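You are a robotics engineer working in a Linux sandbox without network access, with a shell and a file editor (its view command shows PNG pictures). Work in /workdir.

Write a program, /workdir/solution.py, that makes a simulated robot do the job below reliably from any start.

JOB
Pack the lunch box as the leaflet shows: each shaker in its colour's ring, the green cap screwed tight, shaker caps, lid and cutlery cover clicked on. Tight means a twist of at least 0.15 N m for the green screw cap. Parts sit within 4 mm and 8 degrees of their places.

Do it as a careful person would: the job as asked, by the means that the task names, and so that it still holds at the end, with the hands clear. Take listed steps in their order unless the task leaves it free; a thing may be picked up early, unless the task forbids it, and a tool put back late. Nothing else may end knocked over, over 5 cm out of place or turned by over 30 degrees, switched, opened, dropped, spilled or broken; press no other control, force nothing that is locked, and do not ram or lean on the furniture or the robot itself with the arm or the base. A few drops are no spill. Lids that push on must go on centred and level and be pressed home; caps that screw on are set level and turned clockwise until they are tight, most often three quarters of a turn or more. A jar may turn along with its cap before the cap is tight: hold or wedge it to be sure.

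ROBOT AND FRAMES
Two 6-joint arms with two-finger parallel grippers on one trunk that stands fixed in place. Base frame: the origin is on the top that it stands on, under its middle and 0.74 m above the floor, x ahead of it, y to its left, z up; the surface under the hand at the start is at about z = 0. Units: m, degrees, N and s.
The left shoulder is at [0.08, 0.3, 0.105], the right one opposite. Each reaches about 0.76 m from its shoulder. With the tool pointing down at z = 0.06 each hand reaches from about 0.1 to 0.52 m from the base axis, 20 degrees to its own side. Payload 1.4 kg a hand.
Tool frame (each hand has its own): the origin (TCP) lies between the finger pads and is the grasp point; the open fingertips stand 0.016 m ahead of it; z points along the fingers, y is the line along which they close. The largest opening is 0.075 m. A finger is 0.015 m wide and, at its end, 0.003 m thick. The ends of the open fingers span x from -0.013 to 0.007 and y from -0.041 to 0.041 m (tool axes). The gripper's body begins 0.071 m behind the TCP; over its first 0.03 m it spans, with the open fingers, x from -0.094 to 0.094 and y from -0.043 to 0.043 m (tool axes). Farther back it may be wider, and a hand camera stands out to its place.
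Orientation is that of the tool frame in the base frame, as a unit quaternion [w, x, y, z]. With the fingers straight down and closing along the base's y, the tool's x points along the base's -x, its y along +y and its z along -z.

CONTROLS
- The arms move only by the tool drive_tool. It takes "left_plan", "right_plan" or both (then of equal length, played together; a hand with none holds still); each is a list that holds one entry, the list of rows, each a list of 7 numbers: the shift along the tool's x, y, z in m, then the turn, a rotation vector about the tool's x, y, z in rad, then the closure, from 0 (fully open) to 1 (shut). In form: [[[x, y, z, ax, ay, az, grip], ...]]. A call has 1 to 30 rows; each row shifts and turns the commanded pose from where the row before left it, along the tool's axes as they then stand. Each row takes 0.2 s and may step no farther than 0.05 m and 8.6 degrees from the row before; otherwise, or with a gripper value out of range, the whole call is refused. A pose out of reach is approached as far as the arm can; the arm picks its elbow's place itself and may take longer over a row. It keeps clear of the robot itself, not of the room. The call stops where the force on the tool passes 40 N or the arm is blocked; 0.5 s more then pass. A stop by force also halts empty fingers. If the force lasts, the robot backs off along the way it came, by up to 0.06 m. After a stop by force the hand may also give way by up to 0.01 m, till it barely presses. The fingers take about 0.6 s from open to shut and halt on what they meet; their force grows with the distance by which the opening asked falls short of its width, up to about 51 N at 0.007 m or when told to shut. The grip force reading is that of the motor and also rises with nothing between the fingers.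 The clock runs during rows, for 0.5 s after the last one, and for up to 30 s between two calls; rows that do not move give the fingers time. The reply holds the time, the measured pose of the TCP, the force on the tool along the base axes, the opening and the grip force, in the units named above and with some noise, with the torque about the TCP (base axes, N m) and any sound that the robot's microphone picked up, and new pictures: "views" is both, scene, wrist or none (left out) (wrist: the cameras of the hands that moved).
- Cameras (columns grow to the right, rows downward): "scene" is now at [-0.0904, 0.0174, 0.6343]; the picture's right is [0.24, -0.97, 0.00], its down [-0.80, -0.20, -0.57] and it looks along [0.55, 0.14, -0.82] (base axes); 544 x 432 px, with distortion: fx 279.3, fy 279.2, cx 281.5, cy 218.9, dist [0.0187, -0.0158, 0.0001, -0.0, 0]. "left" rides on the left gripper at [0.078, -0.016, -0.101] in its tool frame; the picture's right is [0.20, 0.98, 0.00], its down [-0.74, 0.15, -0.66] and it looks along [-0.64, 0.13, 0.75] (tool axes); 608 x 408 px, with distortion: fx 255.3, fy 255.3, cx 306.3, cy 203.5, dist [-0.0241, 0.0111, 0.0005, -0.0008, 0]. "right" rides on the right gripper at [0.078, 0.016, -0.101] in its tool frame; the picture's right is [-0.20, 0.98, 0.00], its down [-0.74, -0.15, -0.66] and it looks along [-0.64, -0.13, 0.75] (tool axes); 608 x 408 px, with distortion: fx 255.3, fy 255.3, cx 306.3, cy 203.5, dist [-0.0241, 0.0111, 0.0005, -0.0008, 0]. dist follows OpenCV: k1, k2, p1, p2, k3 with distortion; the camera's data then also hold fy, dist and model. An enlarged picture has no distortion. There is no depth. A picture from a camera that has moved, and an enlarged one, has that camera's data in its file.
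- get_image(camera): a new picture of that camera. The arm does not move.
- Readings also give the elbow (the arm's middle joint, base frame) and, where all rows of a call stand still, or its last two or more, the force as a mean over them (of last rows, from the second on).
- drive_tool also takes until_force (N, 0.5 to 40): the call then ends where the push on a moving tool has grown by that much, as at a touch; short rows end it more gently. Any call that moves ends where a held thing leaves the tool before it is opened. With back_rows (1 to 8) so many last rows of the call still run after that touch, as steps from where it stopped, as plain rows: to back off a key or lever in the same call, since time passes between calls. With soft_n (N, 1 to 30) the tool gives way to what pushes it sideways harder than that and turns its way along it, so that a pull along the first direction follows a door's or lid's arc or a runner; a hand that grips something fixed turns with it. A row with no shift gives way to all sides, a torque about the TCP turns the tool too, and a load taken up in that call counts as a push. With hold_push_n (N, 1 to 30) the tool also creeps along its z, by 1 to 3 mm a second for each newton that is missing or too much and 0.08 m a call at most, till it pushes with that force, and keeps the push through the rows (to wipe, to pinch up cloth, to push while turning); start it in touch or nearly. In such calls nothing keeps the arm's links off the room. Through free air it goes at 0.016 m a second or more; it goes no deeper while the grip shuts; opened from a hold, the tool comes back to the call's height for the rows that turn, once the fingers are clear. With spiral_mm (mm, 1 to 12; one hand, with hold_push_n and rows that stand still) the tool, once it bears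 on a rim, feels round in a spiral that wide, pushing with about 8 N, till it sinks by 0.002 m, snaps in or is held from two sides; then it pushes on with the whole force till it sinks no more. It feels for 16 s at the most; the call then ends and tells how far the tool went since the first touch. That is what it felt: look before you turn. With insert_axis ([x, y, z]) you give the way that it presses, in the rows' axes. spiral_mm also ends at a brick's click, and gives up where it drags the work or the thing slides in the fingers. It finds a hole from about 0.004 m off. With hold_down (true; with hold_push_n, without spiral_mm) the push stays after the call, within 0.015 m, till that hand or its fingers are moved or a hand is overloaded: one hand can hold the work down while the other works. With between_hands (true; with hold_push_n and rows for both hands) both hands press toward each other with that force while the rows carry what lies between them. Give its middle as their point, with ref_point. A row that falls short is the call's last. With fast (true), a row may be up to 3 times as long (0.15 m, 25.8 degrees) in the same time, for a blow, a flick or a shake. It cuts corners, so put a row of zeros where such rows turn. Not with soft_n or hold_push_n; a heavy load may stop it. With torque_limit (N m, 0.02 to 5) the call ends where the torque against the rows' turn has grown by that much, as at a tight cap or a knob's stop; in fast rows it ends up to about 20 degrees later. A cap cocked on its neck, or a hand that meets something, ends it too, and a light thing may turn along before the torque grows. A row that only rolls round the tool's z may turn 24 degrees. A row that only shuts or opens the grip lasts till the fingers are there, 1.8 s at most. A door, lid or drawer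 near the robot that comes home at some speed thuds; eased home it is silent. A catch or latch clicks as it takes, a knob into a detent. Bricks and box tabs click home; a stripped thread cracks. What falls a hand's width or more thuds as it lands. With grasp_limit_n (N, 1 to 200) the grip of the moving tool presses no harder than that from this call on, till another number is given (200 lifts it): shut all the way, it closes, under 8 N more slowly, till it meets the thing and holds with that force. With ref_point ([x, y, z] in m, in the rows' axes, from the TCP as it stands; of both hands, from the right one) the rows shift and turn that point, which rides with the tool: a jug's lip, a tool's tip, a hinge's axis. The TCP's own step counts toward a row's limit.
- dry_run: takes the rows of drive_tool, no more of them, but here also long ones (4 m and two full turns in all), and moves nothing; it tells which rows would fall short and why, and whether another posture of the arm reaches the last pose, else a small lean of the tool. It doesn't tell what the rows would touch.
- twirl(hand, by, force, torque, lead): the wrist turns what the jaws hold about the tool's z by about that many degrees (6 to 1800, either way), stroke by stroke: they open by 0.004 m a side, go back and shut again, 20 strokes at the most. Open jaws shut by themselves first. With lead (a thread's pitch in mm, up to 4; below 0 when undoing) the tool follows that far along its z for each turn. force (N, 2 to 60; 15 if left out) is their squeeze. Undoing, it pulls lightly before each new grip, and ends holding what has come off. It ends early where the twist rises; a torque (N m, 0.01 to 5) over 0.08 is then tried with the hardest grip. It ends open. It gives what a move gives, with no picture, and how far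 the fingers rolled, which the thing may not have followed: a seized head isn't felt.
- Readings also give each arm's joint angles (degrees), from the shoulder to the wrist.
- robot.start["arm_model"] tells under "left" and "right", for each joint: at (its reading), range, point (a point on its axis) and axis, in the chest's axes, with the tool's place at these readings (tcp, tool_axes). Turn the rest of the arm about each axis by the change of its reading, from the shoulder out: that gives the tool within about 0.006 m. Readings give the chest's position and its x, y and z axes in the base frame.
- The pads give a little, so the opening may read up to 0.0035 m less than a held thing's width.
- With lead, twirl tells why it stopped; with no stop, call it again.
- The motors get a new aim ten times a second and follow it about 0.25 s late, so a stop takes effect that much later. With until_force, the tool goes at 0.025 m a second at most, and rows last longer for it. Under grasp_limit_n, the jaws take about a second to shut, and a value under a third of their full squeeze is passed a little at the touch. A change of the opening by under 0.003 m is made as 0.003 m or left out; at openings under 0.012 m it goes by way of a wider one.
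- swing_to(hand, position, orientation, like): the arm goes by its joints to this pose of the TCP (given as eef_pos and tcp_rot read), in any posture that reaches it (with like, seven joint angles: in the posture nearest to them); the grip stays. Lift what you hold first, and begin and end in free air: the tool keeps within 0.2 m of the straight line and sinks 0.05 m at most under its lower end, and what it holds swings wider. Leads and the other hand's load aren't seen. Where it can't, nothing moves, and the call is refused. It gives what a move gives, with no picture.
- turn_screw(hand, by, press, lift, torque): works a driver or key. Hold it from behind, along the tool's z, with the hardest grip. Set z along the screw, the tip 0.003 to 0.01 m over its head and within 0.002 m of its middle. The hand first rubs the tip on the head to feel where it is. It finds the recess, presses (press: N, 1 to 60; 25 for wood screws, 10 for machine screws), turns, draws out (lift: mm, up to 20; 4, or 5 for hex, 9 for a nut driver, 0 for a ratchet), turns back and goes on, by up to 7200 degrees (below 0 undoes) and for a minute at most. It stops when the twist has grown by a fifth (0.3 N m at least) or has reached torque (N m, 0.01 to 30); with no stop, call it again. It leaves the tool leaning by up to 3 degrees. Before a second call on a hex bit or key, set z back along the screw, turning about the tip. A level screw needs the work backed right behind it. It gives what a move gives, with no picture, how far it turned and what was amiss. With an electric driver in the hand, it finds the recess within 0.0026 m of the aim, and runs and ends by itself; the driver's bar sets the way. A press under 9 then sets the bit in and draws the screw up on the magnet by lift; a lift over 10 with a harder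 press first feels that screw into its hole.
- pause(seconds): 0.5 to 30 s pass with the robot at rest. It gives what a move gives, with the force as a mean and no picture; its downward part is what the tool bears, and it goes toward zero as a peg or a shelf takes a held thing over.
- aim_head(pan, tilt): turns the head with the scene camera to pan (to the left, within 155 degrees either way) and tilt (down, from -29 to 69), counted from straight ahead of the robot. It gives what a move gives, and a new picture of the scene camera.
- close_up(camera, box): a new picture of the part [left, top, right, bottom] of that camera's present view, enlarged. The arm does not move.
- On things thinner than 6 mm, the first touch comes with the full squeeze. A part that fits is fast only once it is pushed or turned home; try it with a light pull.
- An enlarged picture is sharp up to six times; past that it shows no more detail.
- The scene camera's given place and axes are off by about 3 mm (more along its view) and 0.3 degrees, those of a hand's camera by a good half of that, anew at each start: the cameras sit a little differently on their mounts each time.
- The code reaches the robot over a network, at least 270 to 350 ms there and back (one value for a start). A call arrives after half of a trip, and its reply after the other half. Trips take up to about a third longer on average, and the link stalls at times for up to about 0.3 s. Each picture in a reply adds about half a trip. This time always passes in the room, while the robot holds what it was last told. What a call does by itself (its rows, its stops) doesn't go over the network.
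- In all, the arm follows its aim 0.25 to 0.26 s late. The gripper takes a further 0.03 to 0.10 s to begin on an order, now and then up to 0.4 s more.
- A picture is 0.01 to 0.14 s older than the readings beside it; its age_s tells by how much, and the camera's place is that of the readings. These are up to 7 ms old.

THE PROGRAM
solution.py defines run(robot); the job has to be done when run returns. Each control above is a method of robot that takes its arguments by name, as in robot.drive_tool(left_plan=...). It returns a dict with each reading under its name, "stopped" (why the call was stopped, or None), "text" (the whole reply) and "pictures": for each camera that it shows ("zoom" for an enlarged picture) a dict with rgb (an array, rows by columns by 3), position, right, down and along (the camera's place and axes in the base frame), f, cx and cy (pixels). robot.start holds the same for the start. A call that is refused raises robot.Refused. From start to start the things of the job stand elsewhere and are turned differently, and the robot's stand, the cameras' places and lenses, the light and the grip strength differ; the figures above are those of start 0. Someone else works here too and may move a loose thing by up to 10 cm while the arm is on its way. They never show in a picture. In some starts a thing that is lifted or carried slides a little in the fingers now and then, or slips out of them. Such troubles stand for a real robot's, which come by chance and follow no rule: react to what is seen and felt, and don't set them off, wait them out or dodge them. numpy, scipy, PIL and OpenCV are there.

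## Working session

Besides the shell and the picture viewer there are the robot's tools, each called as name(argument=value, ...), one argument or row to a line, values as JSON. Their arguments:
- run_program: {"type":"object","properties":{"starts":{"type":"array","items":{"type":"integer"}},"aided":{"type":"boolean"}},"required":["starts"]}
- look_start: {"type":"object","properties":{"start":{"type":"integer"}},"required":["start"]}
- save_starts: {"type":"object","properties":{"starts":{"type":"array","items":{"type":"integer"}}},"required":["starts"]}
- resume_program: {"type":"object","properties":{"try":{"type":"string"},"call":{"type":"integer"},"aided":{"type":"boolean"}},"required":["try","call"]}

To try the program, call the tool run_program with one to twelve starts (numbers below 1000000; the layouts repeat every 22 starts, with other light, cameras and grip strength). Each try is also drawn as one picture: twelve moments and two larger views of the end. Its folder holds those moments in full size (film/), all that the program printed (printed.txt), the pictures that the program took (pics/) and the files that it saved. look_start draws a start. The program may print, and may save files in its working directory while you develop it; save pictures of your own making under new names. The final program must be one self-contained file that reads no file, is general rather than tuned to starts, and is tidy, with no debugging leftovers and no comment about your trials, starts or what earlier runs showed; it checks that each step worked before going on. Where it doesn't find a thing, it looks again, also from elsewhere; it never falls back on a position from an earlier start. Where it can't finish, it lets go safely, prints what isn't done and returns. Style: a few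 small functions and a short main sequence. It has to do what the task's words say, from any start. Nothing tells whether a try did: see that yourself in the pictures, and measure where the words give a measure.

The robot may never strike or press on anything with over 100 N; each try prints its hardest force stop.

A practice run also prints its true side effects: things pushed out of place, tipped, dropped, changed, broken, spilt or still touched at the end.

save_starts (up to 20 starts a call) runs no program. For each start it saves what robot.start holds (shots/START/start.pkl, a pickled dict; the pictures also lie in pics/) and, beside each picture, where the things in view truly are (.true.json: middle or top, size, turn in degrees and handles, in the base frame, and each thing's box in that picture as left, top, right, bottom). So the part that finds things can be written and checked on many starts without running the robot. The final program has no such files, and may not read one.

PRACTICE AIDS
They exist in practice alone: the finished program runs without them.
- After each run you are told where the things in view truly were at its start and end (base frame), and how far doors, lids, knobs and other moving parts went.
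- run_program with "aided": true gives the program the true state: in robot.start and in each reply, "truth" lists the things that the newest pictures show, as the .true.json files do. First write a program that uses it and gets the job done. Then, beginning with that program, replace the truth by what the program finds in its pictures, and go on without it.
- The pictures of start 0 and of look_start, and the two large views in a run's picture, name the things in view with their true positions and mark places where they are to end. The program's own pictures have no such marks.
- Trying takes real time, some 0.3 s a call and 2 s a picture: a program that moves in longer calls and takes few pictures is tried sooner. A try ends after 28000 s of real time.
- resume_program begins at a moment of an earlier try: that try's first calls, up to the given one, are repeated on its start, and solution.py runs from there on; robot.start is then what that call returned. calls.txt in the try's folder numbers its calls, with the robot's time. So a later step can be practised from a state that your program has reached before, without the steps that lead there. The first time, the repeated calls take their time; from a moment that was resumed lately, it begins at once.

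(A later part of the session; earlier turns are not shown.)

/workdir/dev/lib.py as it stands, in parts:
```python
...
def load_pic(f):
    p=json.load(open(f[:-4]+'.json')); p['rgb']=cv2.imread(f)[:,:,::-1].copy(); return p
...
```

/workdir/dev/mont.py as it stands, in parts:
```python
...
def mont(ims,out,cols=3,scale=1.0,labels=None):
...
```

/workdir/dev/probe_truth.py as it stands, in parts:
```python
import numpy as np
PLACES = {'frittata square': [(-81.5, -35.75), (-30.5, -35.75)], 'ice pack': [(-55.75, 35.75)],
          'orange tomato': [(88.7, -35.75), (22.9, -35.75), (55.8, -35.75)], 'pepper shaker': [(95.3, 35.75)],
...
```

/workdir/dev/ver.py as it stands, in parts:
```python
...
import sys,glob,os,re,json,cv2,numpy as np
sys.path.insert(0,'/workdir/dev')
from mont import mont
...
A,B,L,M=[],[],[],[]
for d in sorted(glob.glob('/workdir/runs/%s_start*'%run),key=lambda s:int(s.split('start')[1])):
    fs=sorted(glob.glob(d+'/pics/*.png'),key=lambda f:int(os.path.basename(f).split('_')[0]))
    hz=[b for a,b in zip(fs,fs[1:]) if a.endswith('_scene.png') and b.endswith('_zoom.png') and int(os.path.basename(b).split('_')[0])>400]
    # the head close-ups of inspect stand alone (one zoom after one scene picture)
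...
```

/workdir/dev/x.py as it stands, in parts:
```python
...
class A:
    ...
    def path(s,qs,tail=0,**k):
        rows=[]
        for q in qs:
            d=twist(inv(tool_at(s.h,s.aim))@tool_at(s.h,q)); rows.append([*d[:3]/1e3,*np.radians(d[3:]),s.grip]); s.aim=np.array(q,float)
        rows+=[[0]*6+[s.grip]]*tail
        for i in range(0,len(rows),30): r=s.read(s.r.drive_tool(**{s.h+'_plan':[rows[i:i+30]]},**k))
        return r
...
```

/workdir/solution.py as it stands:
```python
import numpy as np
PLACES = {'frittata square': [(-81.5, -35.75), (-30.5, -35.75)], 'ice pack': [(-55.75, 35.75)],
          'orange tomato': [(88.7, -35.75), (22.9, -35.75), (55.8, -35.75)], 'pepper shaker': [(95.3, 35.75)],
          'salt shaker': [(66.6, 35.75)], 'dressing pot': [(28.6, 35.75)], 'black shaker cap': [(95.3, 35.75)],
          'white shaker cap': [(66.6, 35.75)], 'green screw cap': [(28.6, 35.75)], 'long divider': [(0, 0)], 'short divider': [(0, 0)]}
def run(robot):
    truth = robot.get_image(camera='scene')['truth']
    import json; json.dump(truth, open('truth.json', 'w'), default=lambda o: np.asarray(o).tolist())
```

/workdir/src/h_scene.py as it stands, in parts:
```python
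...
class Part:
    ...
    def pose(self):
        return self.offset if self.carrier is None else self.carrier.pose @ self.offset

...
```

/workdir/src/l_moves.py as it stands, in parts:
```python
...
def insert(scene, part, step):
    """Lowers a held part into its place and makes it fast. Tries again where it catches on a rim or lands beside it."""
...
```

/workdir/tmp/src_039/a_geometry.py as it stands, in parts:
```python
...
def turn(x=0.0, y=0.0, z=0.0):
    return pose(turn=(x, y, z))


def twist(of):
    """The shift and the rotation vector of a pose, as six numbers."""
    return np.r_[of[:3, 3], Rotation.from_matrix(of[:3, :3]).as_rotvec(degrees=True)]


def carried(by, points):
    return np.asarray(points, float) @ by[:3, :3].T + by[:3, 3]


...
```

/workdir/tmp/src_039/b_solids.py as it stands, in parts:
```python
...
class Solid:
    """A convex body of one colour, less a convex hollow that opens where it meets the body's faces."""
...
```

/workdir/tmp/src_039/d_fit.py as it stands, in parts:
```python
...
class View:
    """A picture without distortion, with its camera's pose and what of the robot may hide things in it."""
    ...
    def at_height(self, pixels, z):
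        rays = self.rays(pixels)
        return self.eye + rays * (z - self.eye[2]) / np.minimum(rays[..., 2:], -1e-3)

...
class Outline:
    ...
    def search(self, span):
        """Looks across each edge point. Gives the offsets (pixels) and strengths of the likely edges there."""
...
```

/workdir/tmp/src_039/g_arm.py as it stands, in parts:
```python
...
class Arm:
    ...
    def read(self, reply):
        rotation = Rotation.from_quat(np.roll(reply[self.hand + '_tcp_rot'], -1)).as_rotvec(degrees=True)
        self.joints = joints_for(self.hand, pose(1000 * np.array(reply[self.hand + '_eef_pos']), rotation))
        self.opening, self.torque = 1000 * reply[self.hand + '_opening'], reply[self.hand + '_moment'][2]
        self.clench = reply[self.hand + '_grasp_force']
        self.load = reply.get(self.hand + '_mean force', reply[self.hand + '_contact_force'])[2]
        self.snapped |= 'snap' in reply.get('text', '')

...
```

```bash
cd /workdir && cp tmp/solution_049.py solution.py && cat dev/lib.py | head -60; sed -n 1,75p src/d_fit.py; grep -n "class Fit" -A50 src/d_fit.py; cat runs/049_start300/pics/783_zoom.json
```

```text
import glob,os
os.environ.setdefault('OMP_NUM_THREADS','1'); os.environ.setdefault('OPENBLAS_NUM_THREADS','1')
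for _f in sorted(glob.glob(os.environ.get('SRC','/workdir/src')+'/*.py')): exec(compile(open(_f).read(),_f,'exec'))
note=print
import pickle,time,json
from mont import mont,plot
np.set_printoptions(precision=2,suppress=True,linewidth=170)
def draw(view,items,s=2,crop=None):
    im=cv2.resize(view.rgb,None,fx=s,fy=s,interpolation=cv2.INTER_CUBIC); allp=[]
    for k,(solids,at) in enumerate(items):
        o=Outline(view,solids,at,[it for j,it in enumerate(items) if j!=k],most=900)
        for p,c in zip(view.pixels(carried(at,o.points)),o.coloured):
            cv2.circle(im,(int((p[0]*s+(s-1)/2)*16),int((p[1]*s+(s-1)/2)*16)),14,(255,0,255) if c else (255,255,0),-1,cv2.LINE_AA,4); allp.append(p*s)
    if crop and allp:
        lo=np.maximum(np.min(allp,0)-crop,0).astype(int); hi=(np.max(allp,0)+crop).astype(int); im=im[lo[1]:hi[1],lo[0]:hi[0]]
    return im
def truth_pose(t): return pose(np.r_[1000*np.array(t['centre'][:2]),1000*t['foot_top_z'][0]],(0,0,t['yaw']))
def reading(r,h):
    q=r[h+'_tcp_rot']; return pose(1000*np.array(r[h+'_eef_pos']),Rotation.from_quat([q[1],q[2],q[3],q[0]]).as_rotvec(degrees=True))
def load_pic(f):
    p=json.load(open(f[:-4]+'.json')); p['rgb']=cv2.imread(f)[:,:,::-1].copy(); return p
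def ortho(views,z=10,x=(-150,750),y=(-650,1000),s=2):
    X,Y=np.meshgrid(np.arange(x[1],x[0],-s),np.arange(y[1],y[0],-s),indexing='ij'); P=np.stack([X,Y,np.full(X.shape,z)],-1)
    out=np.zeros(X.shape+(3,),np.uint8); best=np.zeros(X.shape)
    for v in views:
        uv=v.pixels(P); w=np.minimum(uv,v.size-uv).min(-1); im=cv2.remap(v.rgb,*np.float32(uv).transpose(2,0,1),cv2.INTER_LINEAR)
        m=w>best; out[m]=im[m]; best[m]=w[m]
    return out
# ---------------------------------------------------------------- pictures and outline fitting

TINT_AXES = np.float32([[1 / 3, 1 / 3, 1 / 3], [1, -1, 0], [0, -1, 1]])


def tints(rgb):
    """Log brightness, log red over green and log blue over green: light and exposure only add to these."""
    return np.log(np.float32(rgb) + 6) @ TINT_AXES.T


class View:
    """A picture without distortion, with its camera's pose and what of the robot may hide things in it."""

    def __init__(self, picture):
        self.focal = np.array([picture['f'], picture.get('fy', picture['f'])])
        self.centre = np.array([picture['cx'], picture['cy']])
        self.lens = np.array([[self.focal[0], 0, self.centre[0]], [0, self.focal[1], self.centre[1]], [0, 0, 1]])
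        self.rgb = picture['rgb']
        if picture.get('dist') is not None:
            self.rgb = cv2.undistort(self.rgb, self.lens, np.array(picture['dist'], float))
        self.size = np.array(self.rgb.shape[1::-1])
        self.smooth = cv2.GaussianBlur(np.float32(self.rgb), (0, 0), 0.7)
        axes = Rotation.from_matrix(np.c_[picture['right'], picture['down'], picture['along']])
        self.pose = pose(1000 * np.array(picture['position']), axes.as_rotvec(degrees=True))
        self.screens, self._likeness = [], {}

    @cached_property
    def tint(self):
        """The picture's tints less that of the table, which is found as the one that explains most wood and paper."""
        whole = tints(self.smooth)
        ground = self.at_height(np.mgrid[:self.size[1]:8, :self.size[0]:8].transpose(1, 2, 0)[..., ::-1], 0)
        near = norm(ground - (250, 150, 0), axis=2) < 800
        tint = whole[::8, ::8][near | (near.mean() < 0.1)]
        guesses = np.mgrid[0.02:0.33:0.02, -0.5:-0.19:0.02].reshape(2, -1).T
        bare, paper = (cdist(guesses + offset, tint[:, 1:]) < 0.05 for offset in ((0, 0), (-0.1, 0.19)))
        best = ((bare.sum(1) + 0.8 * paper.sum(1) + 20) * np.exp(-50 * ((guesses - (0.18, -0.33)) ** 2).sum(1))).argmax()
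        wood = np.r_[np.median(tint[:, 0]) + 0.3, guesses[best]]
        near = tint[(norm(tint[:, 1:] - wood[1:], axis=1) < 0.06) & (tint[:, 0] > wood[0] - 1)]
        return whole - np.float32(np.median(near, 0) if len(near) > 100 else wood)

    def likeness(self, colour):
        """A picture of how well each pixel matches a colour, from 0 to 100."""
        if colour not in self._likeness:
            tint, spread = np.float32(COLOURS[colour])
            off = cv2.transform(np.square((self.tint - tint) / spread), np.ones((1, 3)))
            self._likeness[colour] = np.int16(100 / (1 + (off / 6) ** 3))
        return self._likeness[colour]

    def shows(self, colour, points):
        """How well the picture matches a colour at rows of points, from 0 to 1; -1 outside the picture."""
        local = cv2.transform(np.float32(points), self.lens @ inv(self.pose)[:3])
        depth = np.maximum(local[..., 2], 1e-3)
        found = cv2.remap(self.likeness(colour), local[..., 0] / depth, local[..., 1] / depth, cv2.INTER_NEAREST, borderValue=-100)
        return found / np.float32(100)

    @property
    def eye(self):
        return self.pose[:3, 3]

    def pixels(self, points):
        local = carried(inv(self.pose), points)
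        return local[..., :2] / np.maximum(local[..., 2:], 1e-3) * self.focal + self.centre

    def rays(self, pixels):
        flat = (np.asarray(pixels, float) - self.centre) / self.focal
        rays = np.concatenate([flat, np.ones_like(flat[..., :1])], -1) @ self.pose[:3, :3].T
        return rays / norm(rays, axis=-1, keepdims=True)

    def at_height(self, pixels, z):
        rays = self.rays(pixels)
        return self.eye + rays * (z - self.eye[2]) / np.minimum(rays[..., 2:], -1e-3)

    def inside(self, pixels, margin=4):
        return ((pixels > margin) & (pixels < self.size - 1 - margin)).all(-1)

153:class Fit:
154-    """Fits a body's pose to its edges in some views.
155-
156-    `loose` says how far the body may have shifted and turned from the guess, about the pose `pivot` if one is
157-    given, and `span` how far to look for edges. `score` is the share of colour edges that the pictures bear out,
158-    `doubt` what is left uncertain."""
159-
160-    def __init__(self, views, solids, guess, loose, span, others=(), pivot=None, most=500):
161-        self.guess, self.pose = guess, guess
162-        self.score, self.count, self.doubt = 0.0, 0, np.maximum(loose, 1e-3)
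163-        lever = np.eye(4) if pivot is None else inv(pivot) @ guess
164-        seen = np.array([twist(lever @ pose(d[:3], d[3:]) @ inv(lever)) for d in 0.01 * np.eye(6)]) / 0.01 / self.doubt
165-        self.prior = seen @ seen.T
166-        for wide in (span, span / 2.5, span / 8):
167-            self.outlines = [Outline(view, solids, self.pose, others, most) for view in views]
168-            self.outlines = [outline for outline in self.outlines if len(outline.points) > 5]
169-            if not self.outlines:
170-                return
171-            scales = [self._scale(outline) for outline in self.outlines]
172-            found = [outline.search(max(wide * s, 4)) for outline, s in zip(self.outlines, scales)]
173-            for window in wide * np.array([0.6, 0.4, 0.28, 0.2]):
174-                self._step(found, scales, window, wide == span)
175-        self._rate(found, scales)
176-
177-    def _scale(self, outline):
178-        """Pixels to the millimetre."""
179-        return outline.view.focal[0] / np.median(norm(carried(self.pose, outline.points) - outline.view.eye, axis=1))
180-
181-    def _step(self, found, scales, within, coarse):
182-        weight = self.prior
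183-        pull = -weight @ twist(inv(self.guess) @ self.pose)
184-        for outline, (offset, strength), scale in zip(self.outlines, found, scales):
185-            now, slope = outline.misses(self.pose)
186-            miss, window = offset - now[:, None], max(within * scale, 0.9)
187-            belief = strength * np.exp(-0.5 * (miss / window) ** 2)
188-            belief *= np.where(outline.coloured, 1, 0.3 if coarse else 1)[:, None] / (belief.sum(1, keepdims=True) + 0.15)
189-            trust = min(30 / len(now), 1) / max(min(window, 2.5), 0.25 * scale) ** 2
190-            weight = weight + trust * slope.T @ (slope * belief.sum(1, keepdims=True))
191-            pull = pull + trust * slope.T @ (belief * miss).sum(1)
192-        step = np.linalg.solve(weight, pull)
193-        self.pose, self.doubt = self.pose @ pose(step[:3], step[3:]), np.sqrt(np.diag(inv(weight)))
194-
195-    def _rate(self, found, scales):
196-        borne, coloured = [], []
197-        for outline, (offset, strength), scale in zip(self.outlines, found, scales):
198-            close = abs(offset - outline.misses(self.pose)[0][:, None]) < max(1.3, 0.7 * scale)
199-            borne.append(np.minimum((strength * close).max(1) / 0.4, 1))
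200-            coloured.append(outline.coloured)
201-        borne, coloured = np.concatenate(borne), np.concatenate(coloured)
202-        self.count = len(borne)
203-        self.score = np.average(borne, weights=np.where(coloured, 1, 0.15))
{"position": [-0.1103, 0.0477, 0.631], "right": [0.6928, -0.7212, 0.0], "down": [-0.6112, -0.5871, -0.5308], "along": [0.3828, 0.3677, -0.8475], "f": 1327.8, "cx": 280.5, "cy": 404.9, "age_s": 0.04}
```

```bash
cd /workdir && cat src/h_scene.py | sed -n 1,177p
```

```text
# ---------------------------------------------------------------- the scene

SURE = 0.15  # A find is beyond doubt with so much more than its kind's merit.


class Part:
    """A thing in the room. It rides on its carrier, a part or an arm, if it has one.

    `doubt` is how far off its place may be. One that is `adrift` has been lost and may lie on anything; `ghosts` are
    the places where it was looked for in vain."""

    def __init__(self, name, kind):
        self.name, self.kind, self.carrier, self.offset = name, kind, None, shift(z=kind.foot)
        self.found, self.adrift, self.doubt, self.ghosts, self.pulls = False, False, 7.0, [], []
        self.period, self.hold, self.origin, self.lookout, self.failures = kind.period, None, None, None, []

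    @property
    def root(self):
        return self.carrier.root if isinstance(self.carrier, Part) else self

    @property
    def known(self):
        return self.root.found

    @property
    def pose(self):
        return self.offset if self.carrier is None else self.carrier.pose @ self.offset

    @property
    def fallen(self):
        return lean(self.pose) > 60

    @property
    def footing(self):
        """The level pose under it."""
        return level(self.pose, self.pose[2, 3] - self.kind.half * self.fallen)

    @property
    def steady(self):
        """Its pose to plan a grip for: level unless it clearly leans, with the same place for the fingers."""
        lift = shift(z=np.mean(self.kind.pads))
        return self.pose if lean(self.pose) > 6 else level(self.pose @ lift) @ inv(lift)

    @property
    def body(self):
        return self.kind.solids, self.pose

    @property
    def hem(self):
        return carried(self.pose, self.kind.hem)

    def put(self, at, carrier=None):
        self.found, self.carrier, self.offset = True, carrier, at if carrier is None else inv(carrier.pose) @ at

    def lose(self, z=None):
        self.put(level(self.footing, max(self.footing[2, 3], 0) if z is None else z))
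        self.found, self.adrift, self.doubt = False, True, 7.0

    def like(self, at):
        """Of the poses that look the same as this one, the one nearest to the part's present heading."""
        off = heading(at[:, 0]) - heading(self.pose[:, 0])
        return at @ turn(z=(wrapped(off, self.period) if self.period else 0) - off)


class Scene:
    """The robot and what it knows of the things round it."""

    def __init__(self, robot):
        self.robot = robot
        self.arms = [Arm(robot, hand) for hand in SIDE]
        self.parts = {name: Part(name, kind) for name, kind in THINGS.items()}
        self.done, self.borders = set(), None

    def __getitem__(self, name):
        return self.parts[name]

    @property
    def zone(self):
        """The middle and the radius of where the things of the job may lie, which is before their leaflet."""
        leaflet = self['leaflet']
        return (carried(leaflet.pose, (-200, 0, 0))[:2], 660) if leaflet.known else ((250, 0), 1000)

    def bodies(self, *but):
        return [part.body for part in self.parts.values() if part.known and part not in but]

    def loose(self):
        """The things of the job that lie by themselves."""
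        return [part for part in self.parts.values() if part.kind.holds and part.carrier is None]

    def stake_out(self):
        """Takes the stretch of table that the things of the job lie on as the one to work in."""
        self.borders = ConvexHull(np.concatenate([part.hem[:, :2] for part in self.loose() if part.known])).equations

    def beyond(self, points):
        return (points[..., :2] @ self.borders[:, :2].T + self.borders[:, 2]).max(-1)


def ground(scene, part, at):
    """The height of what a part would lie on at this place."""
    flat = [other.body for other in scene.parts.values() if other.known and other.kind in (TRAY, DISH, BOX, LID, COVER)]
    return max(100 - cast(flat, np.r_[at[:2, 3], 100], np.array([[0, 0, -1.0]]))[0][0], 0) if part.kind.small else at[2, 3]


def pick_out(scene, part, views, surer=0.0, around=(250, 0), radius=1000):
    """Where some pictures show a part lying, apart from other things that are known; None if they don't."""
    kind, best, found = part.kind, part.kind.merit + surer, None
    taken = [other.body for other in scene.parts.values() if other is not part and other.known
             and (other.kind.solids[0].colour == kind.solids[0].colour or other.kind in (LEAFLET, BOARD) or other.kind.small)]
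    for shape in (kind, kind.on_side) if part.adrift and kind in (POT, SALT, PEPPER, FRITTATA) else (kind,):
        for merit, at, view in search(views, shape, part.footing[2, 3], np.array(around), radius, taken):
            sight = view.eye - at[:3, 3]
            at = shift(*sight * (ground(scene, part, at) - at[2, 3]) / sight[2]) @ at
            at = part.like(at) if shape is kind else at @ kind.toppled
            merit -= 0.17 * any(apart(at, ghost) < 20 for ghost in part.ghosts)
            if merit > best:
                best, found = merit, at
    return found


def find(scene, parts, views, *zone):
    """Puts those of some parts that are missing where the pictures show them."""
    for part in parts:
        if not part.known and (at := pick_out(scene, part, views, *zone)) is not None:
            part.put(at)


def orient(scene, views):
    """Takes the empty box to lie end for end, if its white and black rings show clearly better that way."""
    def merit(at):
        fits = (Fit([view], BOX.solids[1:5], at, (3, 3, 0, 0, 0, 0), 4, [(BOX.solids[:1], at)], most=150) for view in views)
        return max(fit.score * min(fit.count / 50, 1) for fit in fits)

    box = scene['box']
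    if box.known and not scene.done and merit(box.pose @ turn(z=180)) > max(merit(box.pose) + 0.3, 0.58):
        box.put(box.pose @ turn(z=180))


def head_view(scene, pan, crops):
    """Enlarged pictures from the head at this pan. `crops` gives their boxes for the whole picture."""
    whole = View(scene.robot.aim_head(pan=pan, tilt=58)['pictures']['scene'])
    views = [View(scene.robot.close_up(camera='scene', box=box)['pictures']['zoom']) for box in crops(whole)]
    for view in views:
        view.screens = [body for arm in scene.arms for body in arm.bodies()]
    return views


def halves(view):
    boxes = (np.tile(view.centre, 2) + view.focal[0] * np.array([-0.35, y - 0.28, 0.35, y + 0.28]) for y in (-0.24, 0.24))
    return [[int(edge) for edge in box] for box in boxes]


def survey(scene, parts, postures):
    """Looks the table over from the head for these parts, with the arms out of the way in some postures.
    Gives the pictures."""
    views, leaflet = [], scene['leaflet']
    for posture in postures:
        for arm in scene.arms:
            stow(scene, arm, posture)
        views += [view for pan in (-70, -42, -14, 70, 42, 14) for view in head_view(scene, pan, halves)]
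    arms = [view.screens for view in views]
    for part in parts:
        for view, screens in zip(views, arms):
            view.screens = screens + [leaflet.body] * leaflet.known
        if part.name == 'rack':
            for _, at, _ in search(views, RACKED, 0, np.zeros(2), 1200)[:1]:
                part.put(at)
                scene['long divider'].put(at @ shift(0, 22, 6))
                scene['short divider'].put(at @ shift(0, -22, 6))
        elif part.name == 'rest':
            if scene['fork'].known:
                part.put(level(scene['fork'].pose, 0) @ shift(y=26.5))
        else:
            if part.adrift:
                find(scene, [part], views, SURE, part.pose[:2, 3], 150)
            find(scene, [part], views, *((SURE, *scene.zone) if part.kind.holds else ()))
    orient(scene, views)
    return views
```

```bash
cd /workdir && cat > dev/meas.py <<'EOF'
"""meas.py RUN: offsets of the contents from their places, measured in the head's close-up before the lid."""
import sys; sys.path.insert(0,'/workdir/dev')
from lib import *
for d in sorted(glob.glob('/workdir/runs/%s_start*'%sys.argv[1]),key=lambda s:int(s.split('start')[1])):
    fs=sorted(glob.glob(d+'/pics/*.png'),key=lambda f:int(os.path.basename(f).split('_')[0]))
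    hz=[b for a,b in zip(fs,fs[1:]) if a.endswith('_scene.png') and b.endswith('_zoom.png') and int(os.path.basename(b).split('_')[0])>400]
    best=None
    for z in hz:
        v=View(load_pic(z)); mid=v.at_height(v.size/2,20)
        if v.focal[0]<700: continue
        res=[]
        for _,at,_ in search([v],BOX,0,mid[:2],80)[:2]:
            for flip in (0,180):
                b=Fit([v],BOX.solids[:1],at@turn(z=flip),(6,6,3,.3,.3,3),10,most=1500).pose
                P={'box':b}
                for s in STEPS[:14]: P[s.part]=P[s.base]@s.offset
                bodies=lambda *but:[(THINGS[n].solids,p) for n,p in P.items() if n not in but]
                solids=BOX.solids+[Solid('white',carried(s.offset,THINGS[s.part].solids[0].points)) for s in STEPS[:2]]
                f=Fit([v],solids,b,(2,2,3,.4,.4,1),3,bodies('box','long divider','short divider'),most=2500); P={'box':f.pose}
                for s in STEPS[:14]: P[s.part]=P[s.base]@s.offset
                out=[]
                for s in STEPS[2:14]:
                    if s.finish is seat: continue
                    k=THINGS[s.part]; g=Fit([v],k.solids,P[s.part],(3,3,.1,0,0,4*bool(k.period)),5,bodies(s.part))
                    o=twist(inv(P[s.part])@g.pose); out.append((s.part,g.score,o))
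                res.append((np.mean([s for _,s,_ in out]),f.score,out))
        if res:
            r=max(res,key=lambda r:r[0])
            if r[0]>0.5: best=r
    if best is None: print(d,'none'); continue
    print(d.split('/')[-1],'%.2f'%best[1],' | '.join('%s %.1f%s%s'%(n.replace('frittata ','F').replace('tomato ','T').replace(' cap','').replace(' pack',''),norm(o[:2]),'/%.0f°'%o[5] if THINGS[n].period else '','?' if s<0.6 else '') for n,s,o in best[2]))
EOF
cd tmp/w && time python3 ../../dev/meas.py 049
```

```text
049_start300 0.84 F1 3.1/-1° | F2 1.1/0° | ice 1.4/-1° | T1 0.2 | T2 0.4 | T3 0.3 | black 0.9 | white 0.6 | green 0.2
049_start301 0.90 F1 1.3/-0° | F2 0.9/0° | ice 0.4/-0° | T1 1.1 | T2 0.8 | T3 0.5 | black 0.9 | white 0.1 | green 1.1
049_start302 0.93 F1 1.5/0° | F2 0.3/1° | ice 0.9/0° | T1 0.8 | T2 0.6 | T3 1.0 | black 1.1 | white 0.7 | green 0.9
049_start303 0.88 F1 0.8/-0° | F2 1.5/0° | ice 0.7/0° | T1 0.6 | T2 1.1 | T3 0.3 | black 0.7 | white 0.3 | green 1.1
049_start304 0.87 F1 0.7/-0° | F2 0.8/0° | ice 1.7/-0° | T1 0.5 | T2 0.3 | T3 0.7 | black 0.6 | white 0.5 | green 0.3
049_start305 0.86 F1 0.3/-0° | F2 0.4/-1° | ice 0.5/-0° | T1 1.2 | T2 0.6 | T3 0.8 | black 0.7 | white 0.4 | green 0.1
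049_start306 0.91 F1 1.5/1° | F2 0.9/0° | ice 2.4/-0° | T1 0.1 | T2 0.8 | T3 0.4 | black 0.4? | white 0.7 | green 0.4
/workdir/runs/049_start307 none
049_start308 0.89 F1 0.7/-0° | F2 0.5/1° | ice 1.9/-0° | T1 0.9 | T2 0.9 | T3 0.6 | black 0.7 | white 0.9 | green 0.4
049_start309 0.86 F1 2.2/-0° | F2 0.9/-0° | ice 2.0/0° | T1 1.1 | T2 1.1 | T3 1.1 | black 0.2 | white 0.3 | green 0.7
049_start310 0.89 F1 0.8/-0° | F2 0.4/0° | ice 1.1/-0° | T1 0.8 | T2 0.8 | T3 0.7 | black 1.1 | white 0.2 | green 0.6
049_start311 0.86 F1 1.5/-0° | F2 0.7/0° | ice 1.7/-0° | T1 0.4 | T2 1.3 | T3 0.3 | black 0.5? | white 0.8 | green 0.1
real	0m26.431s
user	0m26.159s
sys	0m0.098s
```

```bash
cd /workdir && python3 - <<'EOF'
s=open('dev/meas.py').read()
s=s.replace("for _,at,_ in search([v],BOX,0,mid[:2],80)[:2]:","for at in [a for _,a,_ in search([v],BOX,0,mid[:2],80)[:2]]+[pose((*HINT[k][:2],0),(0,0,HINT[k][2])) for k in HINT if d.endswith('start'+k)]:")
s=s.replace("for d in sorted(","HINT={a.split(':')[0]:[float(x) for x in a.split(':')[1].split(',')] for a in sys.argv[2:]}\nfor d in sorted(",1)
s=s.replace("    fs=sorted(","    if HINT and d.split('start')[1] not in HINT: continue\n    fs=sorted(",1)
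open('dev/meas.py','w').write(s)
import numpy as np
E={300:(262,401,131,271,409,251,391),301:(295,322,-82,281,321,308,323),302:(201,515,-90,188,514,214,512),303:(301,308,-88,287,307,314,308),304:(293,196,-92,280,198,308,196),305:(307,163,-85,294,162,320,164),306:(233,556,-179,234,569,234,541),307:(301,379,-93,289,379,315,379),308:(305,250,-97,291,252,318,250),309:(305,270,-87,292,268,318,269),310:(280,350,-84,266,348,292,350),311:(219,483,164,223,495,214,470)}
for k,(x,y,a,fx,fy,sx,sy) in E.items():
    a=np.radians(a);R=np.array([[np.cos(a),np.sin(a)],[-np.sin(a),np.cos(a)]])
    print(k,'fork %.1f spoon %.1f'%(np.linalg.norm(R@[fx-x,fy-y]-(0,-13.3)),np.linalg.norm(R@[sx-x,sy-y]-(0,13.3))),end='; ')
EOF
echo; cd tmp/w && python3 ../../dev/meas.py 049 307:301,379,-93; cd /workdir; python3 - <<'EOF'
import sys,glob; sys.path.insert(0,'dev')
from mont import mont
import cv2
ims=[];L=[]
for s in range(300,312):
    f=sorted(glob.glob('runs/049_start%d/film/*.png'%s))
    ims+=[f[1],f[-1]]; L+=['%d start'%s,'%d end'%s]
mont(ims[:12],'tmp/v0.png',4,0.9,L[:12]); mont(ims[12:],'tmp/v1.png',4,0.9,L[12:])
EOF
```

```text
300 fork 1.3 spoon 1.6; 301 fork 1.2 spoon 0.9; 302 fork 1.0 spoon 3.0; 303 fork 0.9 spoon 0.5; 304 fork 1.6 spoon 1.8; 305 fork 0.3 spoon 0.3; 306 fork 1.3 spoon 1.9; 307 fork 1.5 spoon 1.0; 308 fork 0.9 spoon 1.6; 309 fork 1.3 spoon 1.7; 310 fork 1.0 spoon 1.9; 311 fork 0.9 spoon 1.4; 
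049_start307 0.89 F1 0.8/0° | F2 1.3/1° | ice 0.9/0° | T1 0.8 | T2 0.8 | T3 0.8 | black 0.7 | white 0.8 | green 0.5
```

View /workdir/tmp/v0.png

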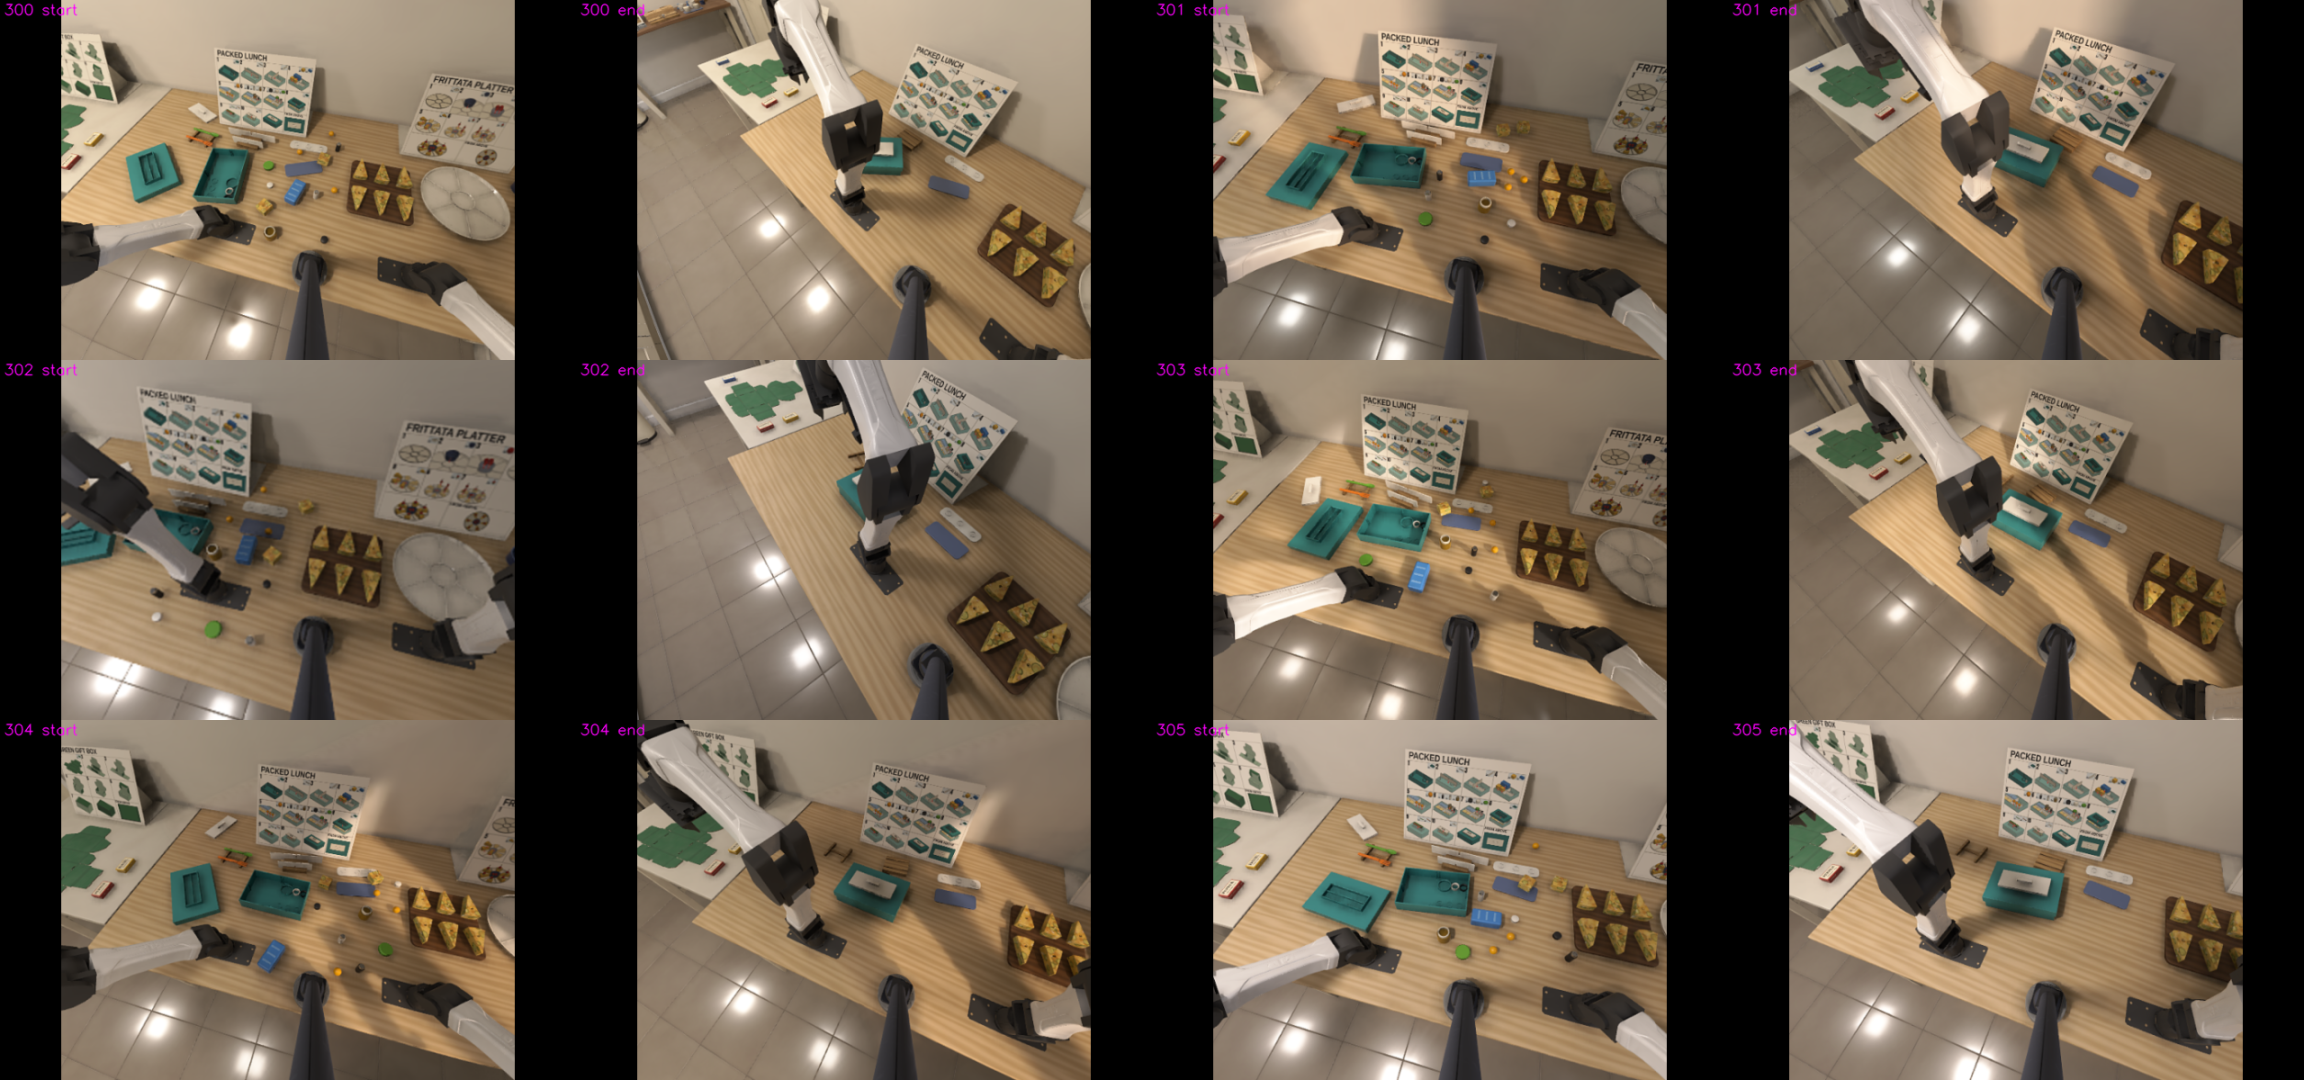

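View /workdir/tmp/v1.png

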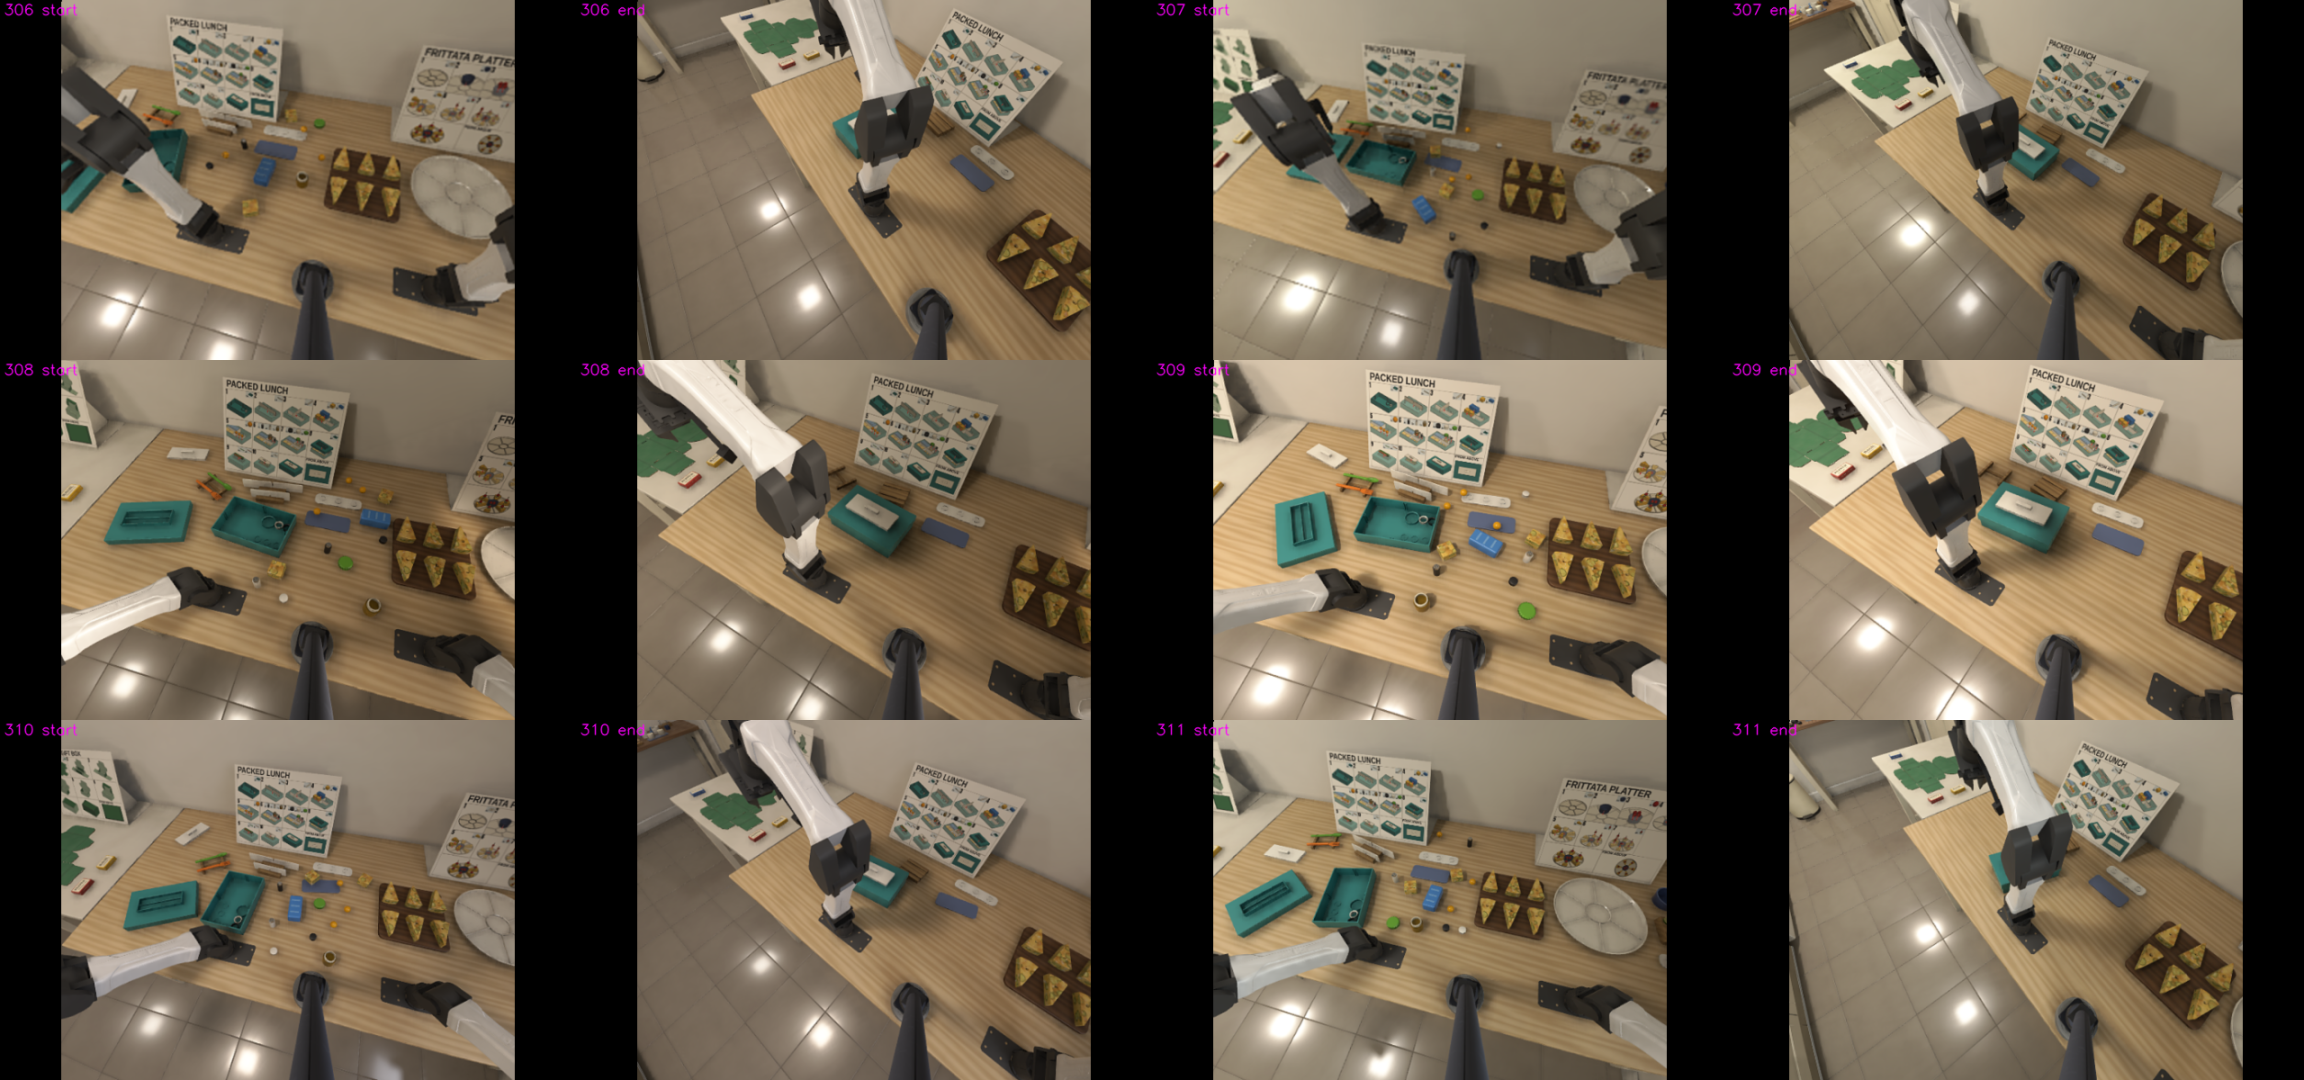

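```bash
cd /workdir && cmp solution.py runs/049_start300/solution.py && echo same
```

```text
same
```

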